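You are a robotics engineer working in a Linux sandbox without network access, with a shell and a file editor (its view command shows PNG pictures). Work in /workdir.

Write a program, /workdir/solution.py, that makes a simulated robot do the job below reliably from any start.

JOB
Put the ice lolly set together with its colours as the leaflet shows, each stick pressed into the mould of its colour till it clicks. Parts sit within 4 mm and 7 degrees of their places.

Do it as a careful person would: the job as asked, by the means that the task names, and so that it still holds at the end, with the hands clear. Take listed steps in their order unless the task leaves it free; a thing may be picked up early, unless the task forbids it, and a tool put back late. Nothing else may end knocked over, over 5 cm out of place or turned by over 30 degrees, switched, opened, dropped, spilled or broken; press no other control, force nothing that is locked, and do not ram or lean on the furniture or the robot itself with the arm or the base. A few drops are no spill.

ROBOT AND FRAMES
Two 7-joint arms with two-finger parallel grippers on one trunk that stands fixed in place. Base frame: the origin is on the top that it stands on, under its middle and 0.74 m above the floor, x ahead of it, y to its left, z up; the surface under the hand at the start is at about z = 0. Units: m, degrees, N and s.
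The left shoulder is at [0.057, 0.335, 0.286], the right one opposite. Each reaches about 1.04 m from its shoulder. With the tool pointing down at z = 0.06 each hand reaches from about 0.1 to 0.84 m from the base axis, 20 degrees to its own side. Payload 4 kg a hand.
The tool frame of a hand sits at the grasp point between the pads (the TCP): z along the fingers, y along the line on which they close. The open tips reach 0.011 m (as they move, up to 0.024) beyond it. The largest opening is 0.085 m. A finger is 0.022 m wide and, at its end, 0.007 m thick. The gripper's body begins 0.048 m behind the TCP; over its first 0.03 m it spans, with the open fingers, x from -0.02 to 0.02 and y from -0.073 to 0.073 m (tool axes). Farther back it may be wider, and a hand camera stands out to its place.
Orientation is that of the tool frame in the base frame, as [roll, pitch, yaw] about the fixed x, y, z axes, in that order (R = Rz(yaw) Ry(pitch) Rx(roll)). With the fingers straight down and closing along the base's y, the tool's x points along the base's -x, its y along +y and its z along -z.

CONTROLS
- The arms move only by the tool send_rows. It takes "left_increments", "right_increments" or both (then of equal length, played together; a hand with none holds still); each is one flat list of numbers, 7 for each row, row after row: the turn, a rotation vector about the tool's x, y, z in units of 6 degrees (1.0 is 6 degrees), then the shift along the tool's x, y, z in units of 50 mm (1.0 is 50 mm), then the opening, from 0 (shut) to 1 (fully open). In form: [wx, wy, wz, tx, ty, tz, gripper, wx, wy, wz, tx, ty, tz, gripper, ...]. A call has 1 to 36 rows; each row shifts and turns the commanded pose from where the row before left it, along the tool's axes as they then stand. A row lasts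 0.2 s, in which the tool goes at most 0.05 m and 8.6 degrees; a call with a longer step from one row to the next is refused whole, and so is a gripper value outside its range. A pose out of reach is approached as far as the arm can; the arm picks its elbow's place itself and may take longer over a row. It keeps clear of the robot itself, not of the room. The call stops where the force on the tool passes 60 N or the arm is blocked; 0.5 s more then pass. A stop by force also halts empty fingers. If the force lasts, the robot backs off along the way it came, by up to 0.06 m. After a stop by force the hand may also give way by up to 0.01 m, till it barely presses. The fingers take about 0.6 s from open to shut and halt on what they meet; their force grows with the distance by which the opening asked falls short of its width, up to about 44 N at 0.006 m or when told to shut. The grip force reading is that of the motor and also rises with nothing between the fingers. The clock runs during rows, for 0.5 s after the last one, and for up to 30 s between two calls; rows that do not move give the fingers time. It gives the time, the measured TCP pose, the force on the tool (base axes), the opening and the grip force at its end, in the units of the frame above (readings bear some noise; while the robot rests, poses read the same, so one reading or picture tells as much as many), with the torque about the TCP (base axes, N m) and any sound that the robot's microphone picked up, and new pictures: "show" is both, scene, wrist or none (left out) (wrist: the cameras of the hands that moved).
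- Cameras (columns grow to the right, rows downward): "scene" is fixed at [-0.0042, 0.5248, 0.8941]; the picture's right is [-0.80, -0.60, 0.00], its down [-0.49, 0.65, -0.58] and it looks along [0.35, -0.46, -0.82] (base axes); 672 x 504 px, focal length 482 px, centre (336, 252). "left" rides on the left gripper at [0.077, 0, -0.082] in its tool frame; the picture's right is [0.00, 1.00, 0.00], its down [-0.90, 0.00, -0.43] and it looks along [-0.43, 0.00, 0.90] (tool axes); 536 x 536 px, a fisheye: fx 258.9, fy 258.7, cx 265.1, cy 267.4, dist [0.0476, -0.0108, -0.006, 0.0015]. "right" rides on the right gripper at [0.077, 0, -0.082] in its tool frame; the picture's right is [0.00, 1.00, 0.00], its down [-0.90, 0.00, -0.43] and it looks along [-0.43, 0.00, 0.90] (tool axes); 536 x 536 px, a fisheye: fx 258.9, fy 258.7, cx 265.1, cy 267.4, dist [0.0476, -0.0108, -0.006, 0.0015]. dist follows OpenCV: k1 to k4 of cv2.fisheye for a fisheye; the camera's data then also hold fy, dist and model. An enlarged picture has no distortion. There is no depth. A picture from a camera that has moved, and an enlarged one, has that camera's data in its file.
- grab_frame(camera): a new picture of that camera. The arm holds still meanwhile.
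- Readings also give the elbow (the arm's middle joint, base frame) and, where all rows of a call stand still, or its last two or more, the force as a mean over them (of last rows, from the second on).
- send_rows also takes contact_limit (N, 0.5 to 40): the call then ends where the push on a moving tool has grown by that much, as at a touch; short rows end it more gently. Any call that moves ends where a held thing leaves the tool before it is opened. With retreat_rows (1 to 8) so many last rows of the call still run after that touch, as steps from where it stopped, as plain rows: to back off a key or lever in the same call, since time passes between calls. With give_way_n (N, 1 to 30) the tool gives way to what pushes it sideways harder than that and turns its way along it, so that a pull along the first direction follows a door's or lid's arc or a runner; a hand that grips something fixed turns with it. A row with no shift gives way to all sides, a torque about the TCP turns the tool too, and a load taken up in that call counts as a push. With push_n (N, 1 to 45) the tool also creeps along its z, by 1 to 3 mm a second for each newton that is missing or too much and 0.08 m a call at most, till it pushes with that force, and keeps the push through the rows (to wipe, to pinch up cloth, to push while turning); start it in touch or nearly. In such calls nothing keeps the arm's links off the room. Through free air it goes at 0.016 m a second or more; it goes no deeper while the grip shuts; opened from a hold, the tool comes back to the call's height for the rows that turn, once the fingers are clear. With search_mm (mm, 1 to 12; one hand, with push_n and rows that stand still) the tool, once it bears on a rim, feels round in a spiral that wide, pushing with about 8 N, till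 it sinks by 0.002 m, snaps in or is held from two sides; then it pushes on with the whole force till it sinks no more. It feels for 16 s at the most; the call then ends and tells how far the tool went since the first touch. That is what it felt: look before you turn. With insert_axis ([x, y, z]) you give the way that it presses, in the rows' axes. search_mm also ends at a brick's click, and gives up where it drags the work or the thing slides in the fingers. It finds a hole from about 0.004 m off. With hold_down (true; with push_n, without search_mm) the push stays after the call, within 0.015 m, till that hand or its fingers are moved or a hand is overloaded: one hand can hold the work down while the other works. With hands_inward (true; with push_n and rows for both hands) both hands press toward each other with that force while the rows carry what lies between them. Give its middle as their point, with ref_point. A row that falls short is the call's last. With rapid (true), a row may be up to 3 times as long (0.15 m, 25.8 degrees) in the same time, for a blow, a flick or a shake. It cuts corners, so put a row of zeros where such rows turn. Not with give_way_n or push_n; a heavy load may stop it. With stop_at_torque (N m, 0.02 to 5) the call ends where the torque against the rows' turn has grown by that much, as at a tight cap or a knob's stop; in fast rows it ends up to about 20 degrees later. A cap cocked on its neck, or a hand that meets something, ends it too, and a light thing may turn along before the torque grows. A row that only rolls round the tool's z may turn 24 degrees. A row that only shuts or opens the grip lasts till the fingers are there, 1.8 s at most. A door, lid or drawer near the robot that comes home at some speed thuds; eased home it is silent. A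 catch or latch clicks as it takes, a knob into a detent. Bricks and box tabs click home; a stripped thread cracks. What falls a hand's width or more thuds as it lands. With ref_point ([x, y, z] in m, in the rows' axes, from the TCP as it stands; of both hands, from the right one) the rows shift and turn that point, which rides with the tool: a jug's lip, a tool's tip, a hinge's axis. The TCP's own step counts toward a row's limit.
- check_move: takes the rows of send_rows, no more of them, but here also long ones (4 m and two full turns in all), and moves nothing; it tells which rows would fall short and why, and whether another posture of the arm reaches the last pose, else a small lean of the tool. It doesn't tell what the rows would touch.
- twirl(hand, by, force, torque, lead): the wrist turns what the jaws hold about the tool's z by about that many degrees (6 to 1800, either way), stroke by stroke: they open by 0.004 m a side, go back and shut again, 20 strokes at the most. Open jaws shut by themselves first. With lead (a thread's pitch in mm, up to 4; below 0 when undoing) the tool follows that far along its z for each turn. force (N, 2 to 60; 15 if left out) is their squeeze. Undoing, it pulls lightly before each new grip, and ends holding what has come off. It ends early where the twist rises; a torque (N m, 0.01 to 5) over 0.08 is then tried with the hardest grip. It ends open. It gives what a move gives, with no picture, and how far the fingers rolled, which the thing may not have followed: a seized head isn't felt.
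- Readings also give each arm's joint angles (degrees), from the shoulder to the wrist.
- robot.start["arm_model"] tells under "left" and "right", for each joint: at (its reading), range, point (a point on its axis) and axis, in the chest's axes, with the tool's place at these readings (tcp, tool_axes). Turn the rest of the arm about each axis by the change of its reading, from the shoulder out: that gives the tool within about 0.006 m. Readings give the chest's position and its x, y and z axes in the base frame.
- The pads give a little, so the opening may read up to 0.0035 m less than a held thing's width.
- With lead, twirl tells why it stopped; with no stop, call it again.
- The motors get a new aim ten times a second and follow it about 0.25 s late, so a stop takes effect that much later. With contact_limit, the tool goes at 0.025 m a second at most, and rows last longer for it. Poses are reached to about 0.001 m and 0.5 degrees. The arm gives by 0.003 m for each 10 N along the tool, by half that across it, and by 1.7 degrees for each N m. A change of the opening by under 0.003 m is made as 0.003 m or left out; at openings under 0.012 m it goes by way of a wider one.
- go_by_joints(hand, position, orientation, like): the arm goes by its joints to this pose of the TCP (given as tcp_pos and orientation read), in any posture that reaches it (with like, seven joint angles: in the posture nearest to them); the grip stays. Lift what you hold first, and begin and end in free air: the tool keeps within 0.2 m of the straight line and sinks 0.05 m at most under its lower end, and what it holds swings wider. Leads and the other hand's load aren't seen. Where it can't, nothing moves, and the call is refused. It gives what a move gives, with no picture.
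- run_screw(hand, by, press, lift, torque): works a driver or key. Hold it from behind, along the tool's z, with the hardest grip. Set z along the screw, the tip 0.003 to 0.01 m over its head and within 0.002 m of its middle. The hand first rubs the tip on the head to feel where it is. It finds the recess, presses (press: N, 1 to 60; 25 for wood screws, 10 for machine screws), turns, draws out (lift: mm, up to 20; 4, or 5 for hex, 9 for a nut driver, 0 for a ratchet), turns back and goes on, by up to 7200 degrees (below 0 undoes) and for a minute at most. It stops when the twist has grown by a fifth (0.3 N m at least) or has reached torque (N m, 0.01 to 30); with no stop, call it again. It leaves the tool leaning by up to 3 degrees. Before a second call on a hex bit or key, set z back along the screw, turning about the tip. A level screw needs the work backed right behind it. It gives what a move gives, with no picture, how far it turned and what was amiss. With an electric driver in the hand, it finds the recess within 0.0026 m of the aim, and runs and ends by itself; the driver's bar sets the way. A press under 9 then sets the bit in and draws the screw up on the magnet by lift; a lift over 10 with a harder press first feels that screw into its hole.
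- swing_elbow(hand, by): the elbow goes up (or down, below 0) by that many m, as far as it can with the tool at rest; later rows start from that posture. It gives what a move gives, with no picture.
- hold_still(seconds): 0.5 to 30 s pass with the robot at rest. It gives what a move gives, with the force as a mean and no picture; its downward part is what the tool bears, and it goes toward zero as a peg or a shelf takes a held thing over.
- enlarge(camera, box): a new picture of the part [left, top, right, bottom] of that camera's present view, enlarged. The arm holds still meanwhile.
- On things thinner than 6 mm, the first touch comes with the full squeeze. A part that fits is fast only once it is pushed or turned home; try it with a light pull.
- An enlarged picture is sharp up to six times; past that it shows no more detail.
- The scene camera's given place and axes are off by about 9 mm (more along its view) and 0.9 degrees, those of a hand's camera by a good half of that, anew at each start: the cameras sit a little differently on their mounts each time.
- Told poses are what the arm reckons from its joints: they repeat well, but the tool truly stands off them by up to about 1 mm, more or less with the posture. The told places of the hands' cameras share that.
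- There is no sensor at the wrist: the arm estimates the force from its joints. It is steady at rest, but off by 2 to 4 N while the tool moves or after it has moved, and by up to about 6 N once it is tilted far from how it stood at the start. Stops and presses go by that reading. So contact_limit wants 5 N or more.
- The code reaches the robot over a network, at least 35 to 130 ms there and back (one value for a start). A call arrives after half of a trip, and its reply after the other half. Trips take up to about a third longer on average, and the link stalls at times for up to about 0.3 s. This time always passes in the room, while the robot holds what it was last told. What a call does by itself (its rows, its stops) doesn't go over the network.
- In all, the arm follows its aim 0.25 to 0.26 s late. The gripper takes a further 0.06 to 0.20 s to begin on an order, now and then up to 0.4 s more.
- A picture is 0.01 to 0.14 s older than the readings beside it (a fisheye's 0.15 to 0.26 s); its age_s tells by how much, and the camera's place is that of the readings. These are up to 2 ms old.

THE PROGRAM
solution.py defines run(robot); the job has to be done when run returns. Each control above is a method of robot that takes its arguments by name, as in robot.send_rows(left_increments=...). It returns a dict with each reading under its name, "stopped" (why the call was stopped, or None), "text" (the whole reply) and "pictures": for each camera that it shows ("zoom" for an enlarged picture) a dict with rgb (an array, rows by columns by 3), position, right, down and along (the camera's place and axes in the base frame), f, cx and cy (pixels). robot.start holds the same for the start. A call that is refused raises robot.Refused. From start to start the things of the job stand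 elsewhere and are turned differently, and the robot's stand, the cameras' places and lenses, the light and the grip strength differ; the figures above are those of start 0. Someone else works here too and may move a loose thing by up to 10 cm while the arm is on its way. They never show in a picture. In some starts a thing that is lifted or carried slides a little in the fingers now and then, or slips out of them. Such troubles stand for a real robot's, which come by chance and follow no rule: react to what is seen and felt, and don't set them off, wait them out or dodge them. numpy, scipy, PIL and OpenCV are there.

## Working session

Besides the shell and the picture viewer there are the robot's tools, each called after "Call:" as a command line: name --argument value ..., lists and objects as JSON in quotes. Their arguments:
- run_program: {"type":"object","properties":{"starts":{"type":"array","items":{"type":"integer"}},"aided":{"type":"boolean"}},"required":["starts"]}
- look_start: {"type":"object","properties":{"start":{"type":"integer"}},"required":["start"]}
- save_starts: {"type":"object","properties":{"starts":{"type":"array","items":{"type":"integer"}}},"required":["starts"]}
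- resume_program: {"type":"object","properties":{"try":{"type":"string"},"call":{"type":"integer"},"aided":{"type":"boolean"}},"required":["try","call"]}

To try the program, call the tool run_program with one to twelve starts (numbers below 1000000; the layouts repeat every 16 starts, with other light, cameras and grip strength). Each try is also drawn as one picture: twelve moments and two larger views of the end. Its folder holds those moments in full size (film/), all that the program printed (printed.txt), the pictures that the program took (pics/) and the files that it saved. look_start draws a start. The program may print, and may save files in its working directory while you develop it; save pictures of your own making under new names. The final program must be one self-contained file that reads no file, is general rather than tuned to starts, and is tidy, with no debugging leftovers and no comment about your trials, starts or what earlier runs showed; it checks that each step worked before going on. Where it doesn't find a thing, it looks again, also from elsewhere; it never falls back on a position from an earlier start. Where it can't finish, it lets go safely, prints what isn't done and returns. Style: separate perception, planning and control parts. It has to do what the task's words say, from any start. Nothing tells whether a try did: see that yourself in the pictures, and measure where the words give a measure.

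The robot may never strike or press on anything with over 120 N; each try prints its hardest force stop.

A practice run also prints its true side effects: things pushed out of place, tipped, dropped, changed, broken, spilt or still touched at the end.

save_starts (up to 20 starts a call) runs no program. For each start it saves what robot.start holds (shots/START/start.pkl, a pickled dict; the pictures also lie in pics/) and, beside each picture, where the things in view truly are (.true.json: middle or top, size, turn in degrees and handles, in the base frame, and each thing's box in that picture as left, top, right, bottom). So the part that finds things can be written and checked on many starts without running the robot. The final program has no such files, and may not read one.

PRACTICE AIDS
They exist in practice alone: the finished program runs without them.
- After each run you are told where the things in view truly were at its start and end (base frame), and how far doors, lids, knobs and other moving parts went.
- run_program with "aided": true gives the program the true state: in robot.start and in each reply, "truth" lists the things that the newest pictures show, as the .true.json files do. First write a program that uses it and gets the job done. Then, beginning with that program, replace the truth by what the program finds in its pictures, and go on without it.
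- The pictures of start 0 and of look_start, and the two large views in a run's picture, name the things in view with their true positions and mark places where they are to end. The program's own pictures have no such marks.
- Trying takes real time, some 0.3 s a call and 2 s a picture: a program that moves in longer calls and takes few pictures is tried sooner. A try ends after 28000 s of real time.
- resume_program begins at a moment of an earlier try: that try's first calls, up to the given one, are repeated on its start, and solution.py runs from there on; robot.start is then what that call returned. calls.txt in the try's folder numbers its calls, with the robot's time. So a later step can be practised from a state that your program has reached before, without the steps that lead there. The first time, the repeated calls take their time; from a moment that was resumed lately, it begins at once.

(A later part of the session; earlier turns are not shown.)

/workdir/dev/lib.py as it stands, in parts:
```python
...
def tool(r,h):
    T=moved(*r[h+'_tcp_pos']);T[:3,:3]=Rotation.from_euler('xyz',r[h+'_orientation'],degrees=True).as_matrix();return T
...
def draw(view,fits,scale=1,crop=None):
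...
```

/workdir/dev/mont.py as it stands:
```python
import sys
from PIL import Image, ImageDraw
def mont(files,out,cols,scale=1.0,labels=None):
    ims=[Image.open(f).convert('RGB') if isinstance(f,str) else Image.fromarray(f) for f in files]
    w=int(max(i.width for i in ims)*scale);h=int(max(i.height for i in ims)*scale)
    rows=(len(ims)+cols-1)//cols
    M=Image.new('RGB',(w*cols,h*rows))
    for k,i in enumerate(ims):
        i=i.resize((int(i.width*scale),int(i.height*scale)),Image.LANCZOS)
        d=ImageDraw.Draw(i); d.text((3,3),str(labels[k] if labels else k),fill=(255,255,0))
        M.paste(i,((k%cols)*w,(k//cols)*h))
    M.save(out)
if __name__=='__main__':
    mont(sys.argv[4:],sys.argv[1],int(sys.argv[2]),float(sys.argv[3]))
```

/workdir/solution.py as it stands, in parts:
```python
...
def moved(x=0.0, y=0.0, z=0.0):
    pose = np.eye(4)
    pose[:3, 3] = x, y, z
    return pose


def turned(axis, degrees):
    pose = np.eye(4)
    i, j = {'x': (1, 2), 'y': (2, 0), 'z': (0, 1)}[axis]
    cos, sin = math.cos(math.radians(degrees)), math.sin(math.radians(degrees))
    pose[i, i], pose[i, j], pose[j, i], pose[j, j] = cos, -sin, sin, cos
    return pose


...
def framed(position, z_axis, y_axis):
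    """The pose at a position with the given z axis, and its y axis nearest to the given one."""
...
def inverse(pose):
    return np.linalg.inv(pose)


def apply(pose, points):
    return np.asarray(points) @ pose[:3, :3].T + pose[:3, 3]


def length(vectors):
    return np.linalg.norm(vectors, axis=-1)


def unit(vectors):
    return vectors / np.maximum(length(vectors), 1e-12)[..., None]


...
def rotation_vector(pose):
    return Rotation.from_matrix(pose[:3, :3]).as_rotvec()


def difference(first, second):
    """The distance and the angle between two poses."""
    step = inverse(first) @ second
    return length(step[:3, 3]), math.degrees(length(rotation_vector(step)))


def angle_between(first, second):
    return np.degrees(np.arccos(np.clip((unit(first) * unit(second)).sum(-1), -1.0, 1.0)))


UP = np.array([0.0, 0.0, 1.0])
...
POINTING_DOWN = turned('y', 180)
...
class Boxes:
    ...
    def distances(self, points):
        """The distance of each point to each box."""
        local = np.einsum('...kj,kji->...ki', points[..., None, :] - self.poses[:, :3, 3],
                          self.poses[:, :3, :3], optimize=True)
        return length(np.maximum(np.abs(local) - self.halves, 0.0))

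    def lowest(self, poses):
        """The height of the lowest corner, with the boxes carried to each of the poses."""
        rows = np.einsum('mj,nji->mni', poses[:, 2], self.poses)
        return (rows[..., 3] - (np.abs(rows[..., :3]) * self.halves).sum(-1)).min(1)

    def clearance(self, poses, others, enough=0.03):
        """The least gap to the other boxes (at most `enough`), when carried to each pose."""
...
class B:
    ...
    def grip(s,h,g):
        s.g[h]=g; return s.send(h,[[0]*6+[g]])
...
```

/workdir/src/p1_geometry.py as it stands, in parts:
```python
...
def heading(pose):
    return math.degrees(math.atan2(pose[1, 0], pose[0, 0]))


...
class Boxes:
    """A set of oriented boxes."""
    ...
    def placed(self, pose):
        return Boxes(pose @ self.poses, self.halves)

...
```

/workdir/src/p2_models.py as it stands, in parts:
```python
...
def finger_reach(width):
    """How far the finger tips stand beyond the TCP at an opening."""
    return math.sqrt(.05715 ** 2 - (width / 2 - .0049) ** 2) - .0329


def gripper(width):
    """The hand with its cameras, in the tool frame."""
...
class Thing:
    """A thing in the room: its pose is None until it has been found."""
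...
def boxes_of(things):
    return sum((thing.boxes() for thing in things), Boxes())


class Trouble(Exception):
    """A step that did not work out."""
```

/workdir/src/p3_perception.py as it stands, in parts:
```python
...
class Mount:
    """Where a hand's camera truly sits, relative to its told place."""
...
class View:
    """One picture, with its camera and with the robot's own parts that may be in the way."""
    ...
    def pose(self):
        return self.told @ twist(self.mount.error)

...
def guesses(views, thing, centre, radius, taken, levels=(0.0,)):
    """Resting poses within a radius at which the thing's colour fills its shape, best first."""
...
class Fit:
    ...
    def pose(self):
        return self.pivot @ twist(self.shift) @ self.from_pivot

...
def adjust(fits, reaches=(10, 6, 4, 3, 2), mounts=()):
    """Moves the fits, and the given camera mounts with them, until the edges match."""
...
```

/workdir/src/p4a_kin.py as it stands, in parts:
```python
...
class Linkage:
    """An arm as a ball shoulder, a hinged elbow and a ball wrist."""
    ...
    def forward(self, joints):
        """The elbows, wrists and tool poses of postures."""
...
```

View /workdir/view/a.png

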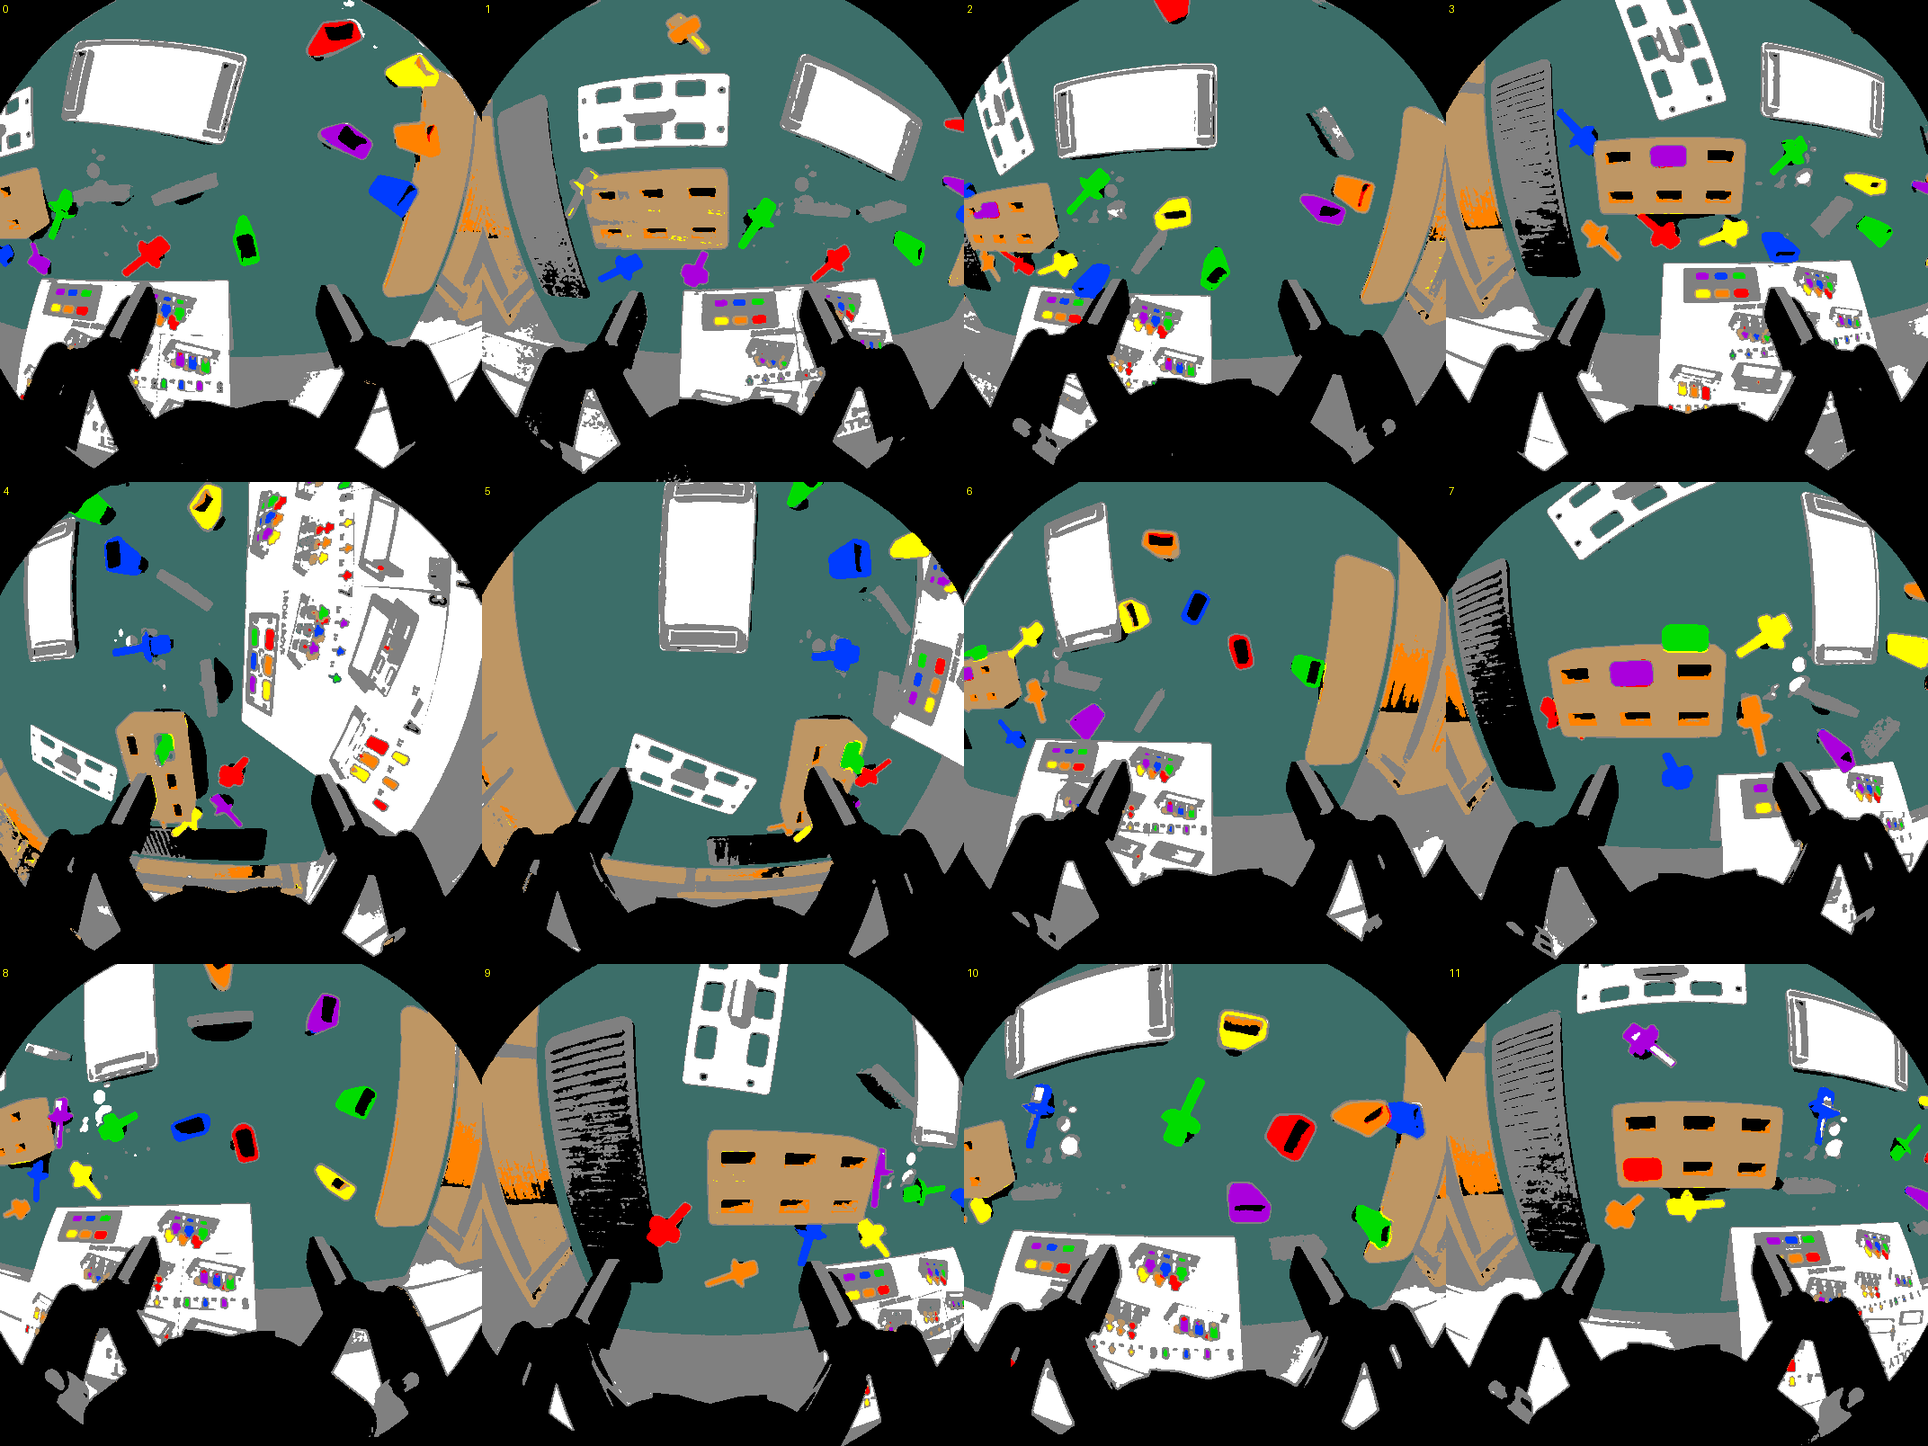

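```bash
cd /workdir; cat > /tmp/t3.py <<'EOF'
import sys; sys.path.insert(0,'/workdir/dev')
from lib import *
ims=[]
for s in range(16):
    r=pickle.load(open(f'shots/{s}/start.pkl','rb'))
    G=gripper(.085).placed(tool(r,'left'))+gripper(.085).placed(tool(r,'right'))+STAND
    V=[View(r['pictures'][h],Mount(),G) for h in ('left','right')]
    th=Thing(LEAFLET,'white');t0=time.time()
    g=guesses(V,th,np.array([.35,0,0]),.75,STAND)
    F=[Fit(th,p,V,Boxes()) for p in g[:3]]
    for f in F: adjust([f],(20,14,10,6,4))
    print(s,round(time.time()-t0,1),[(p[:2,3].round(3).tolist(),round(heading(p))) for p in g[:3]],[(f.pose[:2,3].round(3).tolist(),round(heading(f.pose),1),round(float(f.quality),2)) for f in F], r['left_tcp_pos'],r['right_tcp_pos'])
    ims+= [draw(v,F[:1]) for v in V]
mont(ims,'view/a.png',6,.6)
EOF
python3 /tmp/t3.py
```

```text
0 0.3 [([0.289, 0.065], -94), ([0.641, 0.033], -94), ([0.273, -0.256], -91)] [([0.288, 0.062], -95.4, 0.22), ([0.647, 0.039], -87.8, 0.58), ([0.271, -0.248], -93.8, 0.27)] [0.4821, 0.2526, 0.2517] [0.4475, -0.1068, 0.2865]
1 0.2 [([0.741, -0.537], -45), ([0.61, 0.074], -63), ([0.776, -0.472], 129)] [([0.721, -0.556], -46.3, 0.22), ([0.598, 0.082], -64.7, 0.19), ([0.77, -0.474], 132.9, 0.33)] [0.4152, 0.5206, 0.2662] [0.3727, 0.0518, 0.2541]
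2 0.3 [([0.273, -0.049], -87), ([0.641, -0.082], -80), ([0.768, -0.253], 10)] [([0.269, -0.047], -90.7, 0.21), ([0.65, -0.073], -90.0, 0.59), ([0.76, -0.275], 6.1, 0.21)] [0.4399, 0.1342, 0.276] [0.4909, -0.2336, 0.311]
3 0.3 [([0.289, 0.051], -105), ([0.798, 0.253], -178), ([0.714, 0.021], 112)] [([0.286, 0.065], -106.2, 0.16), ([0.825, 0.246], -176.9, 0.34), ([0.707, 0.029], 109.6, 0.27)] [0.5182, 0.2759, 0.2779] [0.4345, -0.1515, 0.3154]
4 0.2 [([0.633, 0.393], 56), ([0.441, 0.396], -157), ([0.397, 0.275], -3)] [([0.642, 0.398], 55.2, 0.25), ([0.432, 0.397], -154.8, 0.29), ([0.377, 0.276], 0.7, 0.34)] [0.4761, 0.2622, 0.2886] [0.4552, -0.065, 0.2771]
5 0.3 [([0.625, 0.225], -94), ([0.752, 0.371], 10), ([0.713, 0.281], 59)] [([0.629, 0.237], -90.3, 0.58), ([0.75, 0.361], 9.4, 0.25), ([0.72, 0.27], 57.9, 0.29)] [0.4654, 0.4202, 0.3286] [0.4579, -0.039, 0.2364]
6 0.3 [([0.4, 0.291], 7), ([0.421, 0.459], 147), ([0.395, 0.381], -168)] [([0.379, 0.282], 3.7, 0.51), ([0.426, 0.458], 147.6, 0.33), ([0.411, 0.384], -168.6, 0.29)] [0.4643, 0.2818, 0.3133] [0.4488, -0.1007, 0.2539]
7 0.3 [([0.645, 0.007], -45), ([0.641, -0.029], 14), ([0.146, -0.171], -112)] [([0.644, -0.006], -47.5, 0.23), ([0.638, -0.042], 9.1, 0.19), ([0.147, -0.194], -110.0, 0.14)] [0.4282, 0.4662, 0.2535] [0.3763, 0.0074, 0.2867]
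8 0.2 [([0.698, -0.251], 112), ([0.693, -0.441], -45), ([0.87, 0.406], 38)] [([0.693, -0.266], 107.3, 0.26), ([0.706, -0.452], -41.8, 0.3), ([0.888, 0.423], 32.5, 0.3)] [0.542, -0.0382, 0.2853] [0.4533, -0.6006, 0.2439]
9 0.3 [([0.225, 0.097], -94), ([0.577, 0.127], -87), ([0.756, -0.6], -52)] [([0.208, 0.108], -99.2, 0.34), ([0.59, 0.132], -91.5, 0.6), ([0.731, -0.629], -59.7, 0.36)] [0.407, 0.3597, 0.2751] [0.5346, -0.0963, 0.2419]
10 0.3 [([0.21, 0.116], -108), ([0.21, -0.229], -66), ([0.609, 0.175], -87)] [([0.208, 0.114], -107.7, 0.22), ([0.21, -0.229], -67.3, 0.27), ([0.634, 0.184], -92.7, 0.47)] [0.4733, 0.2671, 0.2571] [0.3668, -0.0845, 0.3325]
11 0.3 [([0.577, -0.017], -84), ([0.725, -0.65], -42), ([0.666, 0.042], 63)] [([0.589, -0.005], -88.0, 0.71), ([0.724, -0.648], -42.6, 0.28), ([0.68, 0.049], 60.5, 0.39)] [0.4346, 0.1494, 0.2781] [0.4999, -0.2132, 0.3028]
12 0.2 [([0.665, 0.409], 59), ([0.399, 0.317], 175), ([0.432, 0.291], 7)] [([0.678, 0.402], 57.0, 0.43), ([0.391, 0.305], 179.5, 0.56), ([0.399, 0.303], -0.5, 0.72)] [0.442, 0.1275, 0.2709] [0.4263, -0.1721, 0.3146]
13 0.3 [([0.273, -0.015], -94), ([0.777, -0.616], 126), ([0.778, 0.301], -164)] [([0.275, -0.035], -92.0, 0.23), ([0.771, -0.619], 123.9, 0.34), ([0.807, 0.307], -161.3, 0.3)] [0.4922, 0.2296, 0.2358] [0.494, -0.2271, 0.2603]
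14 0.3 [([0.701, -0.125], -3), ([0.625, 0.063], -84), ([0.257, -0.305], -84)] [([0.705, -0.136], -3.9, 0.45), ([0.631, 0.071], -86.2, 0.55), ([0.257, -0.319], -85.1, 0.19)] [0.4926, 0.4274, 0.3147] [0.4515, -0.0875, 0.2595]
15 0.3 [([0.209, 0.061], -77), ([0.796, 0.301], -171), ([0.609, 0.063], -84)] [([0.208, 0.046], -75.9, 0.17), ([0.802, 0.304], -165.6, 0.37), ([0.628, 0.056], -88.8, 0.4)] [0.4138, 0.2002, 0.3414] [0.435, -0.1493, 0.2524]
```

View /workdir/view/a.png

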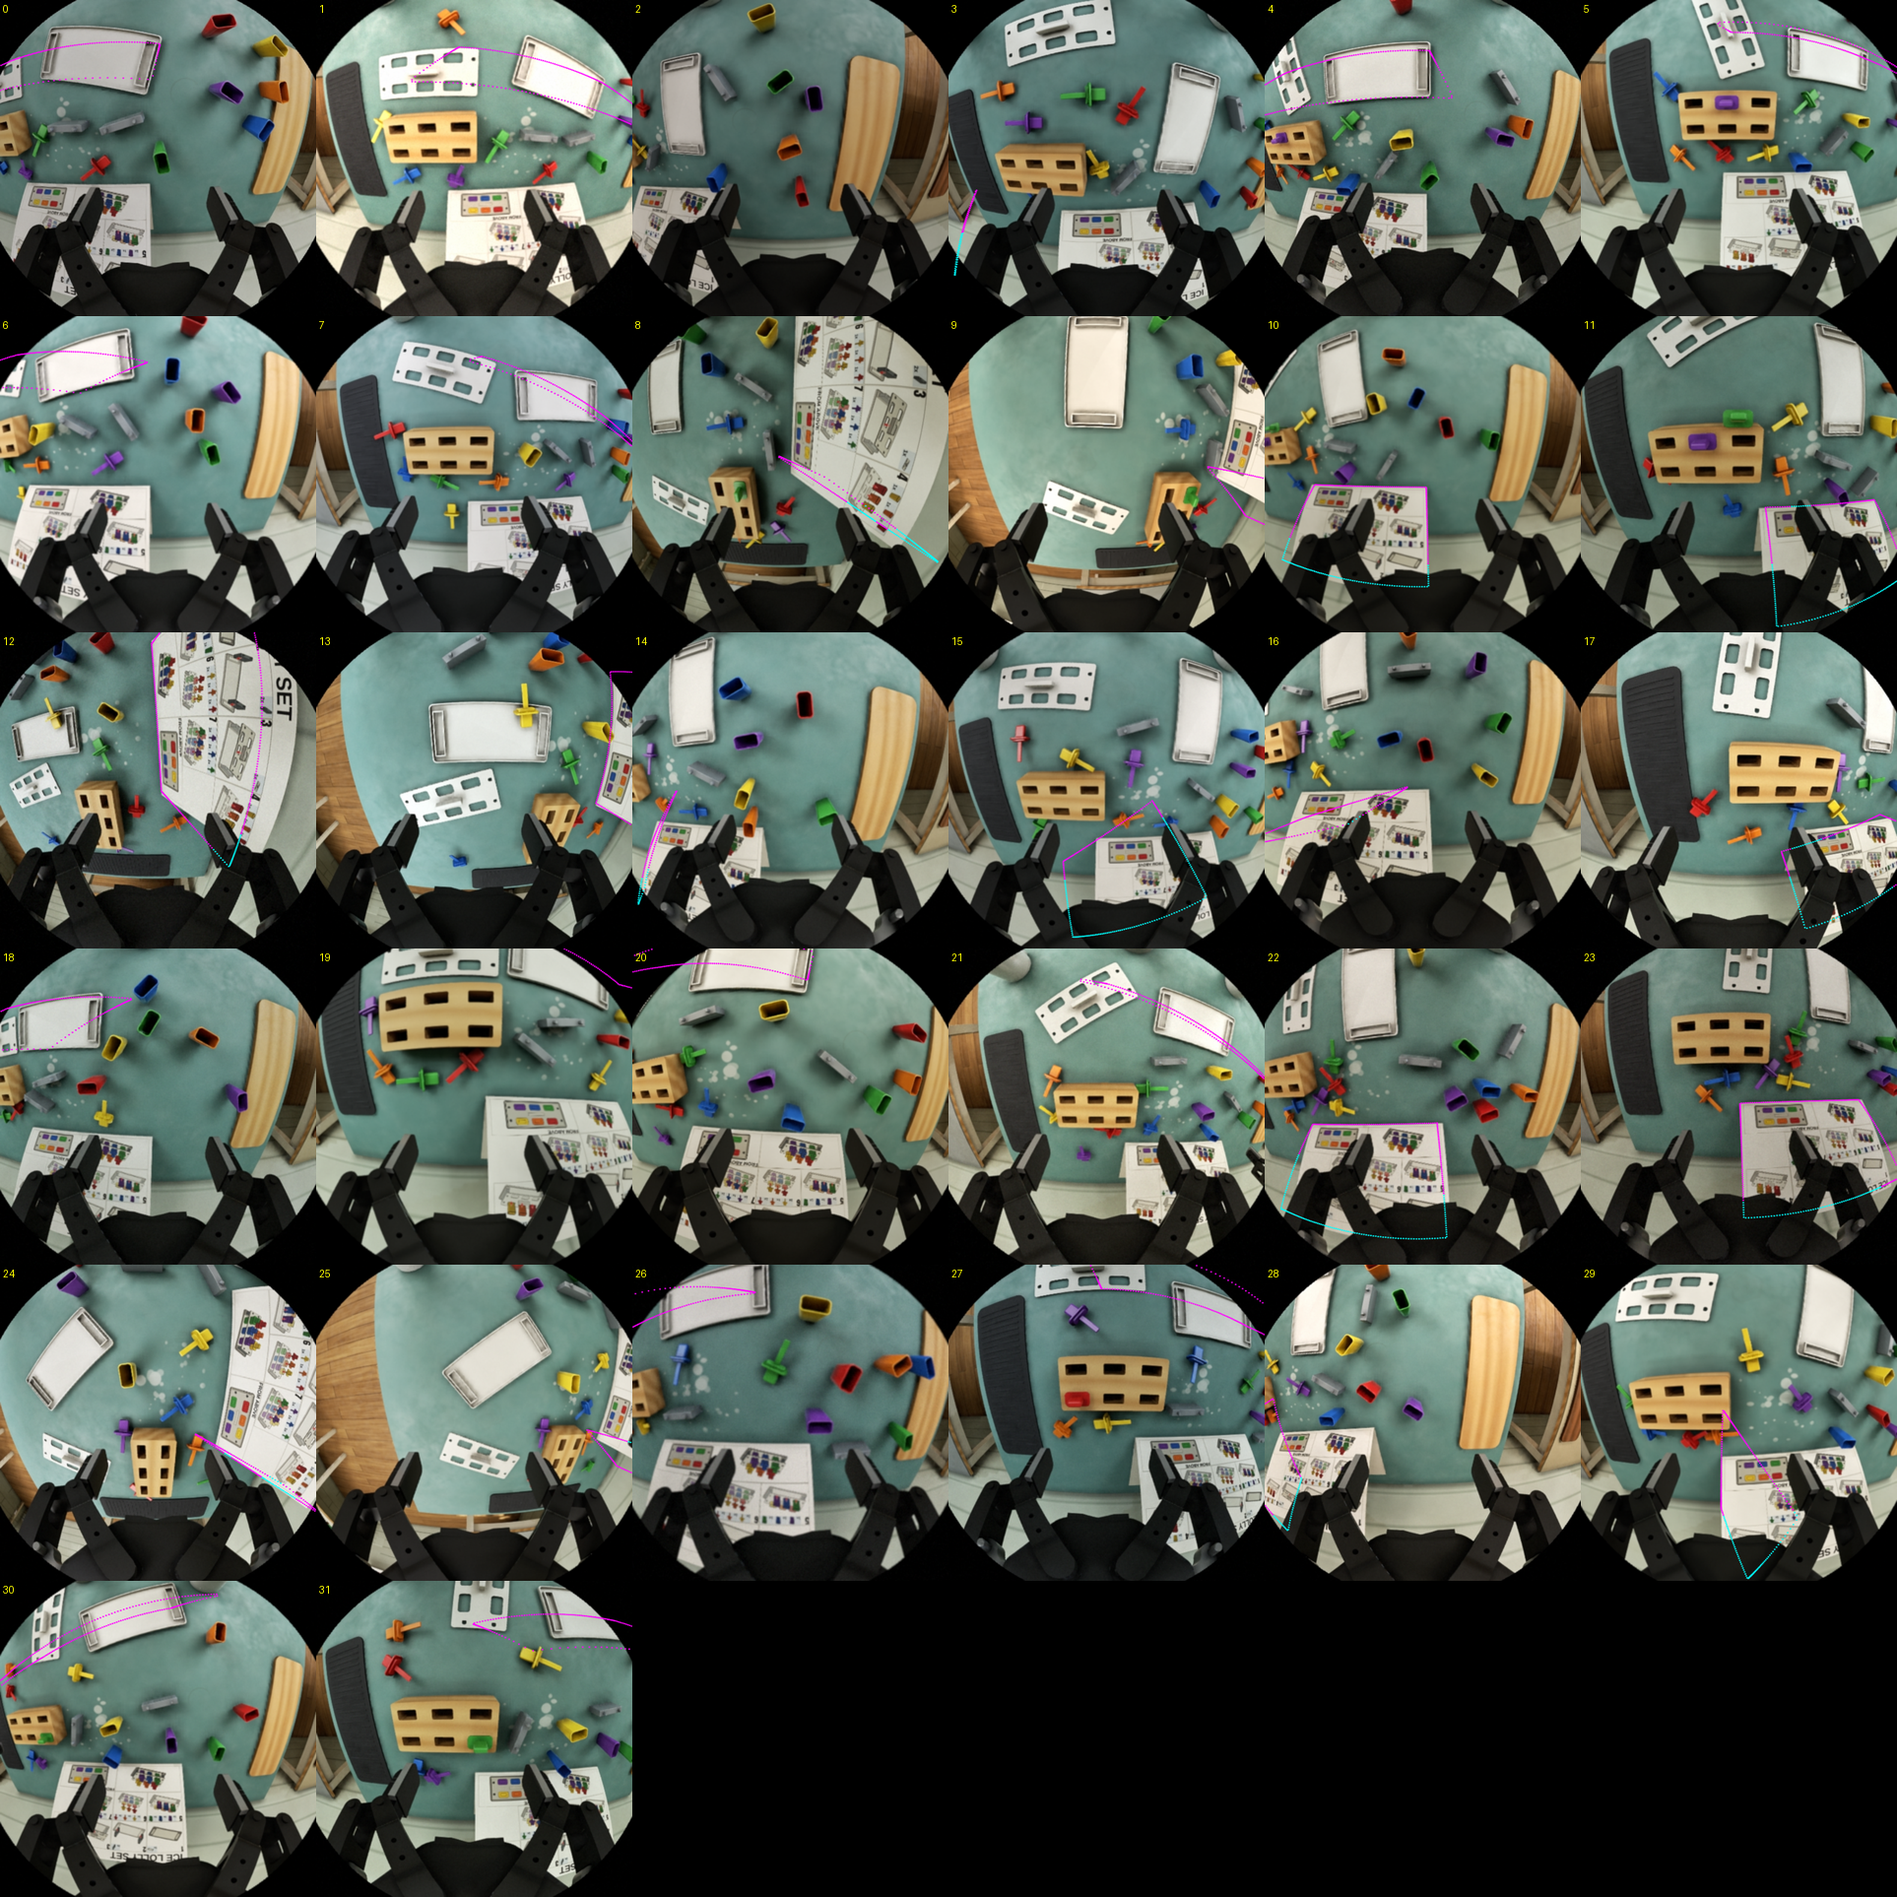

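```bash
cd /workdir; python3 - <<'EOF'
s=open('src/p4a_kin.py').read()
if 'Planning' not in s:
    s='''

# ======================================================================================
# Planning
# ======================================================================================
'''+s
open('src/p4a_kin.py','w').write(s)
EOF
cat > src/p4b_plan.py <<'EOF'


# A tool pose with the posture that reaches it.
Stop = namedtuple('Stop', 'pose joints')
# A way to hold a part: the tool's pose in the part's frame, the part's width between the pads,
# the opening with which the fingers come, and how much less it is liked.
Grip = namedtuple('Grip', 'pose width opening penalty')
# A hand at a part: `pose` is the part's, `stop` is where the hand waits before it goes in.
Visit = namedtuple('Visit', 'cost hand grip pose stop')
# A hand-over: the giver's stop, and the taker's visit to the part that is held there.
Handover = namedtuple('Handover', 'cost stop taking')
# How a part gets to a goal: `picking` and `handover` are None where they are not needed.
Transfer = namedtuple('Transfer', 'cost picking handover placing')

OTHER = {'left': 'right', 'right': 'left'}
SIDE = {'left': 1, 'right': -1}
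BACK_OFF, PICK_LIFT, PLACE_LIFT = 0.07, 0.08, 0.12
RELEASE_SLACK = 0.008
LINK_RADIUS = 0.052


def pointing_down(position, yaw, lean=0.0):
    return moved(*position) @ turned('z', yaw) @ turned('y', -lean) @ POINTING_DOWN


def sweeping(width, opening):
    """The room that the hand takes while its fingers move between a width and an opening."""
    return gripper(opening).placed(moved(z=finger_reach(width) - finger_reach(opening)))


@functools.cache
def grips_of(kind):
    """All the ways to hold a part that leave the hand clear of it."""
    grips = []
    for pinch in kind.pinches:
        across = Z_AXIS if pinch.axis[2] == 0 else X_AXIS
        centred = framed(pinch.point, across, pinch.axis)
        for depth, slack, skew in itertools.product(pinch.depths, (.022, .011), (0, -14, 14)):
            poses = np.array([centred @ turned('y', angle) @ turned('z', flip) @ turned('x', skew)
                              @ moved(z=depth - finger_reach(pinch.width))
                              for angle in range(0, 360, 15) for flip in (0, 180)])
            clear = gripper(pinch.width + .005 + abs(skew) * .0004).clearance(poses, kind.solid) > .001
            penalty = pinch.penalty + (slack < .02) + (depth < pinch.depths[0]) + 3 * (skew != 0)
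            grips += [Grip(pose, pinch.width, pinch.width + slack, penalty) for pose in poses[clear]]
    return grips


class Planner:
    """Chooses hands, grips, viewpoints and paths among the things as they were last seen."""

    def __init__(self, start, arms, things):
        self.arms, self.things = arms, things
        self.linkages = {hand: Linkage(start, hand) for hand in arms}
        self.parking = {}

    def arm_boxes(self, hand, stop=None):
        """An arm at a stop, or as it stands."""
        arm, linkage = self.arms[hand], self.linkages[hand]
        tool, joints = stop or (arm.pose, arm.joints)
        elbow = linkage.forward(joints[None])[0][0]
        chain = [linkage.shoulder, elbow, *apply(tool, np.outer([-linkage.HAND, -.21], UP))]
        boxes = gripper(WIDEST if stop else arm.width).placed(tool)
        for first, last in zip(chain, chain[1:]):
            boxes += Boxes(framed((first + last) / 2, last - first, np.array([.1, 1, .01])),
                           [.047, .047, length(last - first) / 2 + .04])
        return boxes

    def obstacles(self, but=None):
        return STAND + boxes_of(thing for thing in self.things if thing is not but)

    def with_other_parked(self, hand, but=None):
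        return self.obstacles(but) + self.arm_boxes(OTHER[hand], self.parking.get(OTHER[hand]))

    def arm_gaps(self, hand, joints, obstacles):
        """The gap between the obstacles and the arm's links, for each posture."""
        linkage = self.linkages[hand]
        elbows, wrists, tools = linkage.forward(joints)
        flange = tools[:, :3, 3] - .2 * tools[:, :3, 2]
        points = ([linkage.shoulder + share * (elbows - linkage.shoulder) for share in (.45, .65, .85)]
                  + [elbows + share * (wrists - elbows) for share in (0, .25, .5, .75, 1)]
                  + [(wrists + flange) / 2, flange])
        points = np.stack(points, axis=1)
        return np.minimum(obstacles.distances(points).min((1, 2)), points[..., 2].min(1)) - LINK_RADIUS

    def rate(self, hand, strokes, body, obstacles, margin=.002):
        """For strokes of tool poses: their cost, infinite where barred, and their first postures."""
        count, steps = strokes.shape[:2]
        joints, strain = self.linkages[hand].postures(strokes.reshape(-1, 4, 4))
        joints, strain = joints.reshape(count, steps, -1, 7), strain.reshape(count, steps, -1).max(1)
        strain[np.abs(joints - joints[:, :1])[..., [3, 4, 5, 6]].max((1, 3)) > 50] = np.inf
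        strain += np.abs(joints[:, 0] - self.arms[hand].joints).max(-1) / 500
        hand_gaps = np.zeros(count)
        reached = np.flatnonzero(np.isfinite(strain.min(1)))
        tools = strokes[reached].reshape(-1, 4, 4)
        hand_gaps[reached] = np.minimum(body.clearance(tools, obstacles),
                                        2 * body.lowest(tools)).reshape(-1, steps).min(1)
        strain[hand_gaps < margin] = np.inf
        costs, firsts = np.full(count, np.inf), np.zeros((count, 7))
        for swivel in np.argsort(strain, axis=1).T:
            open_ = np.flatnonzero(np.isinf(costs) & np.isfinite(strain[np.arange(count), swivel]))
            if not len(open_):
                break
            postures = joints[open_, :, swivel[open_]]
            gaps = self.arm_gaps(hand, postures.reshape(-1, 7), obstacles).reshape(-1, steps).min(1)
            crowding = 3 * np.exp(-hand_gaps[open_] / .005) + 2 * np.exp(-np.maximum(gaps, 0) / .02)
            costs[open_] = np.where(gaps > .012, strain[open_, swivel[open_]] + crowding, np.inf)
            firsts[open_] = postures[:, 0]
        return costs, firsts

    def best_stop(self, hand, poses, extra=0.0, obstacles=None):
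        """The best of several free-standing tool poses, or None."""
        poses = np.array(poses)
        costs, joints = self.rate(hand, poses[:, None], self.arms[hand].body(),
                                  obstacles or self.with_other_parked(hand), margin=.015)
        best = (costs + extra).argmin()
        return Stop(poses[best], joints[best]) if np.isfinite(costs[best]) else None

    def choose_parking(self, spread):
        """Folds each arm high up before its shoulder, turned outward by as much as there is room."""
        for hand, linkage in self.linkages.items():
            turns = SIDE[hand] * np.linspace(spread, 0, 4)
            poses = [moved(*linkage.shoulder[:2]) @ turned('z', turn) @ pointing_down((.3, 0, .4), 180)
                     for turn in turns]
            self.parking[hand] = self.best_stop(hand, poses, np.arange(4) * .3, self.obstacles())

    def viewpoint(self, hand, point, height, yaws=range(0, 360, 30)):
        """A stop from which the hand's camera looks down on a point from about a height."""
        poses, extra = [], []
        toward = unit((self.linkages[hand].shoulder - point) * [1, 1, 0])
        for yaw, rise, nearer in itertools.product(yaws, (0, .06, .12), (-.08, 0, .08, .16, .24)):
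            eye = np.array([point[0], point[1], height + rise]) + nearer * toward
            poses.append(pointing_down(eye, yaw) @ moved(*-CAMERA_PLACE))
            extra.append(10 * rise + 15 * abs(nearer))
        return self.best_stop(hand, poses, np.array(extra))

    def side_view(self, hand, stop):
        """A stop near the given one, for a second look at what lies ahead of the fingers."""
        poses = [moved(z=.05) @ stop.pose @ moved(x, y) for x, y in ((0, .08), (0, -.08), (-.08, 0))]
        return self.best_stop(hand, poses, np.array([0, 0, .5]))

    def route(self, hand, goal):
        """Stops that lead the arm by its joints to a goal, over whatever is in the way."""
        arm, linkage = self.arms[hand], self.linkages[hand]
        body = arm.body()
        obstacles = self.obstacles(arm.load) + self.arm_boxes(OTHER[hand])

        def gaps(joints, tools):
            return np.minimum.reduce([body.clearance(tools, obstacles), body.lowest(tools),
                                      self.arm_gaps(hand, joints, obstacles)])

        def raised(stop):
            toward = unit((linkage.shoulder - stop.pose[:3, 3]) * [1, 1, 0])
            options = [(0.0, stop)]
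            for rise, nearer in itertools.product((0, .06, .12, .2, .28), (0, .09, -.09)):
                pose = moved(*(rise * UP + nearer * toward)) @ stop.pose
                joints, strain = (result[0] for result in linkage.postures(pose[None]))
                change = np.abs(joints - stop.joints).max(1)
                best = (strain + change / 30).argmin()
                if (rise or nearer) and np.isfinite(strain[best]) and change[best] < 100:
                    options.append((.05 + rise + 1.5 * abs(nearer), Stop(pose, joints[best])))
            return options

        ends = Stop(arm.pose, arm.joints), goal
        end_gaps = [gaps(end.joints[None], end.pose[None])[0] for end in ends]
        slacks = {}

        def slack(first, last):
            if (id(first), id(last)) not in slacks:
                shares = np.linspace(0, 1, 4 + int(np.abs(last.joints - first.joints).max() / 3))[:, None]
                joints = first.joints + shares * (last.joints - first.joints)
                tools = linkage.forward(joints)[2]
                tools[:, :3, 3] += (1 - shares) * (first.pose[:3, 3] - tools[0, :3, 3])
                wanted = np.minimum.reduce(
                    [np.full(len(tools), .025)]
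                    + [gap - .003 + .15 * length(tools[:, :3, 3] - end.pose[:3, 3])
                       for gap, end in zip(end_gaps, ends)])
                slacks[id(first), id(last)] = (gaps(joints, tools) - wanted).min()
            return slacks[id(first), id(last)]

        best, best_slack = None, -.012
        for (_, out), (_, over) in sorted(itertools.product(*map(raised, ends)),
                                          key=lambda pair: pair[0][0] + pair[1][0]):
            legs = [leg for leg in ((ends[0], out), (out, over), (over, goal)) if leg[0] is not leg[1]]
            if all(slack(*leg) > best_slack for leg in legs):
                best, best_slack = [last for _, last in legs], min(slack(*leg) for leg in legs)
                if best_slack >= 0:
                    break
        if best is None:
            raise Trouble(f'there is no clear way for the {hand} arm')
        return best

    def visits(self, hand, thing, pose, grips, placing):
        """For each grip, the visit by which the hand picks the part at a pose or places it there."""
        tools = pose @ np.array([grip.pose for grip in grips])
        lean = angle_between(tools[:, :3, 2], -UP)
        lift = PLACE_LIFT if placing else PICK_LIFT
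        along = [tools @ moved(z=-back) for back in (BACK_OFF, BACK_OFF / 2, BACK_OFF / 5)]
        above = [moved(z=rise) @ tools for rise in (lift, lift / 3)]
        strokes = np.stack((above + along if placing else along + above) + [tools], axis=1)
        obstacles = self.with_other_parked(hand, but=thing)
        sizes = [(grip.width, grip.width + RELEASE_SLACK if placing else grip.opening) for grip in grips]
        visits = [None] * len(grips)
        for size in set(sizes):
            chosen = [n for n, other in enumerate(sizes) if other == size and lean[n] < 62]
            if chosen:
                for n, cost, joints in zip(chosen, *self.rate(hand, strokes[chosen], sweeping(*size), obstacles)):
                    if np.isfinite(cost):
                        cost += (lean[n] / (20 if placing else 30)) ** 2 + grips[n].penalty / 2
                        visits[n] = Visit(cost, hand, grips[n], pose, Stop(strokes[n, 0], joints))
        return visits

    def handover(self, thing, giver, held, taken):
        """Where a hand that holds a part by one grip can offer it for the other's grip, or None."""
        taker, offered = OTHER[giver], gripper(held.width)
        way_in = np.array([taken.pose @ moved(z=-back) for back in (BACK_OFF, BACK_OFF / 2, 0)])
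        way_out = np.array([held.pose @ moved(z=-back) for back in (0, BACK_OFF / 2, BACK_OFF)])
        taking, giving = sweeping(taken.width, taken.opening), sweeping(held.width, held.width + .016)
        first, second = held.pose[:3, 2], taken.pose[:3, 2]
        if (not 55 < angle_between(first, second) < 140
                or taking.clearance(way_in, offered.placed(held.pose)).min() < .006
                or giving.clearance(way_out, gripper(taken.width).placed(taken.pose)).min() < .005):
            return None
        between = framed((held.pose[:3, 3] + taken.pose[:3, 3]) / 2, first + second, first - second)
        level = framed((0, 0, 0), -UP, -SIDE[giver] * Y_AXIS) @ inverse(between)
        turns = np.array([turned('z', yaw) @ turned('x', tilt) @ level
                          for yaw in (-50, -25, 0, 25, 50) for tilt in (-15, 0, 15)])
        places = np.array([moved(*place) for place in itertools.product(
            (.26, .38, .5), (-.24, -.12, 0, .12, .24), (.13, .17, .22))])
        poses = (places[:, None] @ turns).reshape(-1, 4, 4)
        obstacles = self.obstacles(but=thing)
        load = thing.kind.solid.placed(inverse(held.pose))
        give, give_joints = self.rate(giver, poses[:, None] @ way_out[::2], giving + load, obstacles, .025)
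        poses, give, give_joints = (array[np.isfinite(give)] for array in (poses, give, give_joints))
        if not len(poses):
            return None
        take, take_joints = self.rate(taker, poses[:, None] @ way_in[::2], taking, obstacles, .025)
        beneath = obstacles.distances(poses[:, :3, 3] * [1, 1, 0]).min(1)
        costs = give + take + 8 * poses[:, 2, 3] + np.exp(-beneath / .05)
        for best in np.argsort(costs)[:min(10, np.isfinite(costs).sum())]:
            stop = Stop(poses[best] @ held.pose, give_joints[best])
            if self.arm_gaps(taker, take_joints[best][None], self.arm_boxes(giver, stop))[0] > .04:
                waiting = Stop(poses[best] @ way_in[0], take_joints[best])
                return Handover(costs[best] / 2 + 2, stop, Visit(0.0, taker, taken, poses[best], waiting))
        return None

    def transfer(self, thing, goals, shunned=()):
        """The best way to bring a part to one of the goal poses, or None."""
        holder = next((arm for arm in self.arms.values() if arm.load is thing), None)
        grips = grips_of(thing.kind) + ([holder.grip] if holder else [])
        placings = {hand: [min(filter(None, visits), key=lambda visit: visit.cost, default=None)
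                           for visits in zip(*(self.visits(hand, thing, goal, grips, True) for goal in goals))]
                    for hand in self.arms}
        if holder:
            sources = [(0.0, holder.hand, len(grips) - 1, None)]
        else:
            sources = [(visit.cost + 2 * sum(hand == bad.hand and difference(visit.grip.pose, bad.grip.pose)[1] < 20
                                             for bad in shunned), hand, number, visit)
                       for hand in self.arms
                       for number, visit in enumerate(self.visits(hand, thing, thing.pose, grips, False)) if visit]
        plans = [Transfer(cost + placings[hand][number].cost, picking, None, placings[hand][number])
                 for cost, hand, number, picking in sources if placings[hand][number]]
        best = min(plans, key=lambda plan: plan.cost, default=None)
        pairs = sorted(((source[0] + placing.cost, source, placing) for source in sources
                        for placing in placings[OTHER[source[1]]] if placing), key=lambda pair: pair[0])
        found = 0
        for cost, (_, hand, number, picking), placing in pairs[:1500]:
            if found == 4 or best and best.cost < cost + 3:
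                break
            handover = self.handover(thing, hand, grips[number], placing.grip)
            found += handover is not None
            if handover and (best is None or cost + handover.cost < best.cost):
                best = Transfer(cost + handover.cost, picking, handover, placing)
        return best
EOF
cat > src/p5_control.py <<'EOF'


# ======================================================================================
# Control
# ======================================================================================


class Arm:
    """One arm with its gripper and camera. `readings` is shared by both arms."""

    def __init__(self, robot, hand, readings):
        self.robot, self.hand, self.readings = robot, hand, readings
        self.mount = Mount()
        self.asked_opening = 1.0
        self.load, self.grip = None, None

    @property
    def pose(self):
        pose = moved(*self.readings[f'{self.hand}_tcp_pos'])
        pose[:3, :3] = Rotation.from_euler(
            'xyz', self.readings[f'{self.hand}_orientation'], degrees=True).as_matrix()
        return pose

    @property
    def joints(self):
        return np.array(self.readings[f'{self.hand}_joint angles'])

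    @property
    def width(self):
        return min(max(self.readings[f'{self.hand}_gripper_width'], 0.0), WIDEST)

    def body(self):
        """The hand with what it holds, in the tool frame."""
        load = self.load.kind.solid.placed(inverse(self.grip.pose)) if self.load else Boxes()
        return gripper(self.width) + load

    def _note(self, reply):
        self.readings.update({key: value for key, value in reply.items() if key != 'pictures'})
        if self.load:
            self.load.pose = self.pose @ inverse(self.grip.pose)
        return reply

    def _send(self, steps, **options):
        rows = [float(number) for step in steps for number in (*step, self.asked_opening)]
        return self._note(self.robot.send_rows(**{f'{self.hand}_increments': rows}, **options))

    def travel(self, stop):
        """Goes by the joints to a stop; says whether the robot would."""
        orientation = Rotation.from_matrix(stop.pose[:3, :3]).as_euler('xyz', degrees=True)
        try:
            self._note(self.robot.go_by_joints(hand=self.hand, position=stop.pose[:3, 3].tolist(),
                                               orientation=orientation.tolist(), like=stop.joints.tolist()))
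        except self.robot.Refused:
            return False
        return True

    def glide(self, target, stride=0.02, **options):
        """Goes straight to a pose, by a stride in each row."""
        way = inverse(self.pose) @ target
        turn = rotation_vector(way)
        count = min(36, math.ceil(max(length(way[:3, 3]) / stride, math.degrees(length(turn)) / 5, 1)))
        steps = [(*np.degrees(turn / count) / 6,
                  *Rotation.from_rotvec(-turn * row / count).apply(way[:3, 3]) / count / .05)
                 for row in range(count)]
        return self._send(steps, **options)

    def settle(self, target, tolerance=0.0003):
        """Glides to a pose, and again until the readings agree with it."""
        for _ in range(4):
            distance, angle = difference(self.pose, target)
            if distance < tolerance and angle < 1000 * tolerance:
                break
            self.glide(target)
        if difference(self.pose, target)[0] > .004:
            raise Trouble(f'the {self.hand} arm does not get where it should')

    def open(self, width):
        self.load, self.grip = None, None
        self.asked_opening = min(width / WIDEST, 1.0)
        self._send([np.zeros(6)])

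    def shut(self):
        self.asked_opening = 0.0
        self._send([np.zeros(6)] * 2)

    def hold(self, thing, pose, width):
        """Notes that the fingers hold a thing, which now has that pose."""
        self.load, thing.pose = thing, pose
        self.grip = Grip(inverse(pose) @ self.pose, width, width, 0)

    def picture(self):
        return self.robot.grab_frame(camera=self.hand)['pictures'][self.hand]
EOF
cat > dev/build.py <<'EOF'
import glob,sys
s=''.join(open(f).read() for f in sorted(glob.glob('/workdir/src/p*.py')))
for extra in sys.argv[1:]: s+='\n\n'+open(f'/workdir/dev/{extra}.py').read()
open('/workdir/solution.py','w').write(s)
compile(s,'solution.py','exec');print(len(s.splitlines()),'lines')
EOF
cat > dev/x_survey.py <<'EOF'
import pickle,time
def run(robot):
    R=dict(robot.start);arms={h:Arm(robot,h,R) for h in ('left','right')}
    P=Planner(robot.start,arms,[]);P.choose_parking(0);shots=[]
    def go(h,stop):
        for s in P.route(h,stop):
            ok=arms[h].travel(s);print(h,s.pose[:3,3].round(2),s.joints.round(),ok,R['time_s'],arms[h].joints)
    def shot(h,tag):
        shots.append(dict(hand=h,tag=tag,pic=arms[h].picture(),R={k:v for k,v in R.items() if k!='pictures'}))
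    for h in arms: shots.append(dict(hand=h,tag='start',pic=robot.start['pictures'][h],R={k:v for k,v in R.items() if k!='pictures'}))
    for h in arms:
        T=arms[h].pose;T[2,3]=.38;arms[h].glide(T,.04)
    go('left',P.parking['left'])
    for h in ('right','left'):
        s=SIDE[h]
        for x,y,z,q in ((.47,.24,.37,120),(.45,-.02,.37,40),(.25,.22,.36,-40),(.22,-.02,.33,-120),(.36,.06,.22,-60),(.30,.0,.2,90)):
            p=np.array([x,s*y,z]);w=p-P.linkages[h].shoulder
            st=P.best_stop(h,[pointing_down(p,math.degrees(math.atan2(w[1],w[0]))+180+s*q*(-1 if h=='left' else 1)*1)])
            if st is None: print('none',h,p);continue
            go(h,st);shot(h,'survey')
        go(h,P.parking[h]);shot(h,'park')
    pickle.dump(shots,open('survey.pkl','wb'))
EOF
python3 dev/build.py x_survey; cat > /tmp/t4.py <<'EOF'
import sys; sys.path.insert(0,'/workdir/dev')
from lib import *
for k in (END,RACK,MOULD,STICK):
    t=time.time();print(k.name,len(grips_of(k)),time.time()-t)
r=pickle.load(open('shots/4/start.pkl','rb'))
arms={h:Arm(None,h,r) for h in ('left','right')};P=Planner(r,arms,[]);P.choose_parking(0);print(P.parking)
print(P.route('left',P.parking['left']))
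for h in ('right','left'):
        s=SIDE[h]
        for x,y,z,q in ((.47,.24,.37,120),(.45,-.02,.37,40),(.25,.22,.36,-40),(.22,-.02,.33,-120),(.36,.06,.22,-60),(.30,.0,.2,90)):
            p=np.array([x,s*y,z]);w=p-P.linkages[h].shoulder
            st=P.best_stop(h,[pointing_down(p,math.degrees(math.atan2(w[1],w[0]))+180+s*q*(-1 if h=='left' else 1)*1)])
            print(h,st and st.joints.round())
EOF
python3 /tmp/t4.py
```

```text
1091 lines
end 568 0.056363582611083984
rack 12 0.019877910614013672
mould 472 0.03930044174194336
stick 1112 0.08887147903442383
{'left': Stop(pose=array([[ 1.00000000e+00, -1.22464680e-16, -1.22464680e-16,
         3.60000000e-01],
       [-1.22464680e-16, -1.00000000e+00,  1.49975978e-32,
         3.30100000e-01],
       [-1.22464680e-16,  0.00000000e+00, -1.00000000e+00,
         4.00000000e-01],
       [ 0.00000000e+00,  0.00000000e+00,  0.00000000e+00,
         1.00000000e+00]]), joints=array([-0.00000000e+00, -1.94517240e+00,  0.00000000e+00,  9.13540694e+01,
        8.59344790e-31,  9.05911030e+01,  8.86544012e-33])), 'right': Stop(pose=array([[ 1.00000000e+00, -1.22464680e-16, -1.22464680e-16,
         3.60000000e-01],
       [-1.22464680e-16, -1.00000000e+00,  1.49975978e-32,
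        -3.29900000e-01],
       [-1.22464680e-16,  0.00000000e+00, -1.00000000e+00,
         4.00000000e-01],
       [ 0.00000000e+00,  0.00000000e+00,  0.00000000e+00,
         1.00000000e+00]]), joints=array([ 0.00000000e+00, -1.94517240e+00, -0.00000000e+00,  9.13540694e+01,
       -8.59344790e-31,  9.05911030e+01, -8.86544012e-33]))}
[Stop(pose=array([[ 1.00000000e+00, -1.22464680e-16, -1.22464680e-16,
         3.60000000e-01],
       [-1.22464680e-16, -1.00000000e+00,  1.49975978e-32,
         3.30100000e-01],
       [-1.22464680e-16,  0.00000000e+00, -1.00000000e+00,
         4.00000000e-01],
       [ 0.00000000e+00,  0.00000000e+00,  0.00000000e+00,
         1.00000000e+00]]), joints=array([-0.00000000e+00, -1.94517240e+00,  0.00000000e+00,  9.13540694e+01,
        8.59344790e-31,  9.05911030e+01,  8.86544012e-33]))]
right [  12.   15.   -0.   78.   -0.   88. -120.]
right [ 42.  30.  -0.  54.  -0.  95. -40.]
right [ 30. -13.  -0. 108.   0.  85.  40.]
right [ 65.  10.  -0.  91.   0.  79. 120.]
right [ 42.  18.  -0. 102.   0.  60.  60.]
right [ 54.  20.  -0. 103.  -0.  57. -90.]
left [ 12.  15.  -0.  78.   0.  88. 120.]
left [42. 30. -0. 54.  0. 95. 40.]
left [ 30. -13.   0. 108.  -0.  85. -40.]
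left [  65.   10.    0.   91.   -0.   79. -120.]
left [ 42.  18.   0. 102.  -0.  60. -60.]
left [ 54.  20.  -0. 103.   0.  57.  90.]
```

```bash
cd /workdir; sed -i "s/+180+s\*q\*(-1 if h=='left' else 1)\*1/+180-q/" dev/x_survey.py; python3 dev/build.py x_survey
```

```text
1091 lines
```

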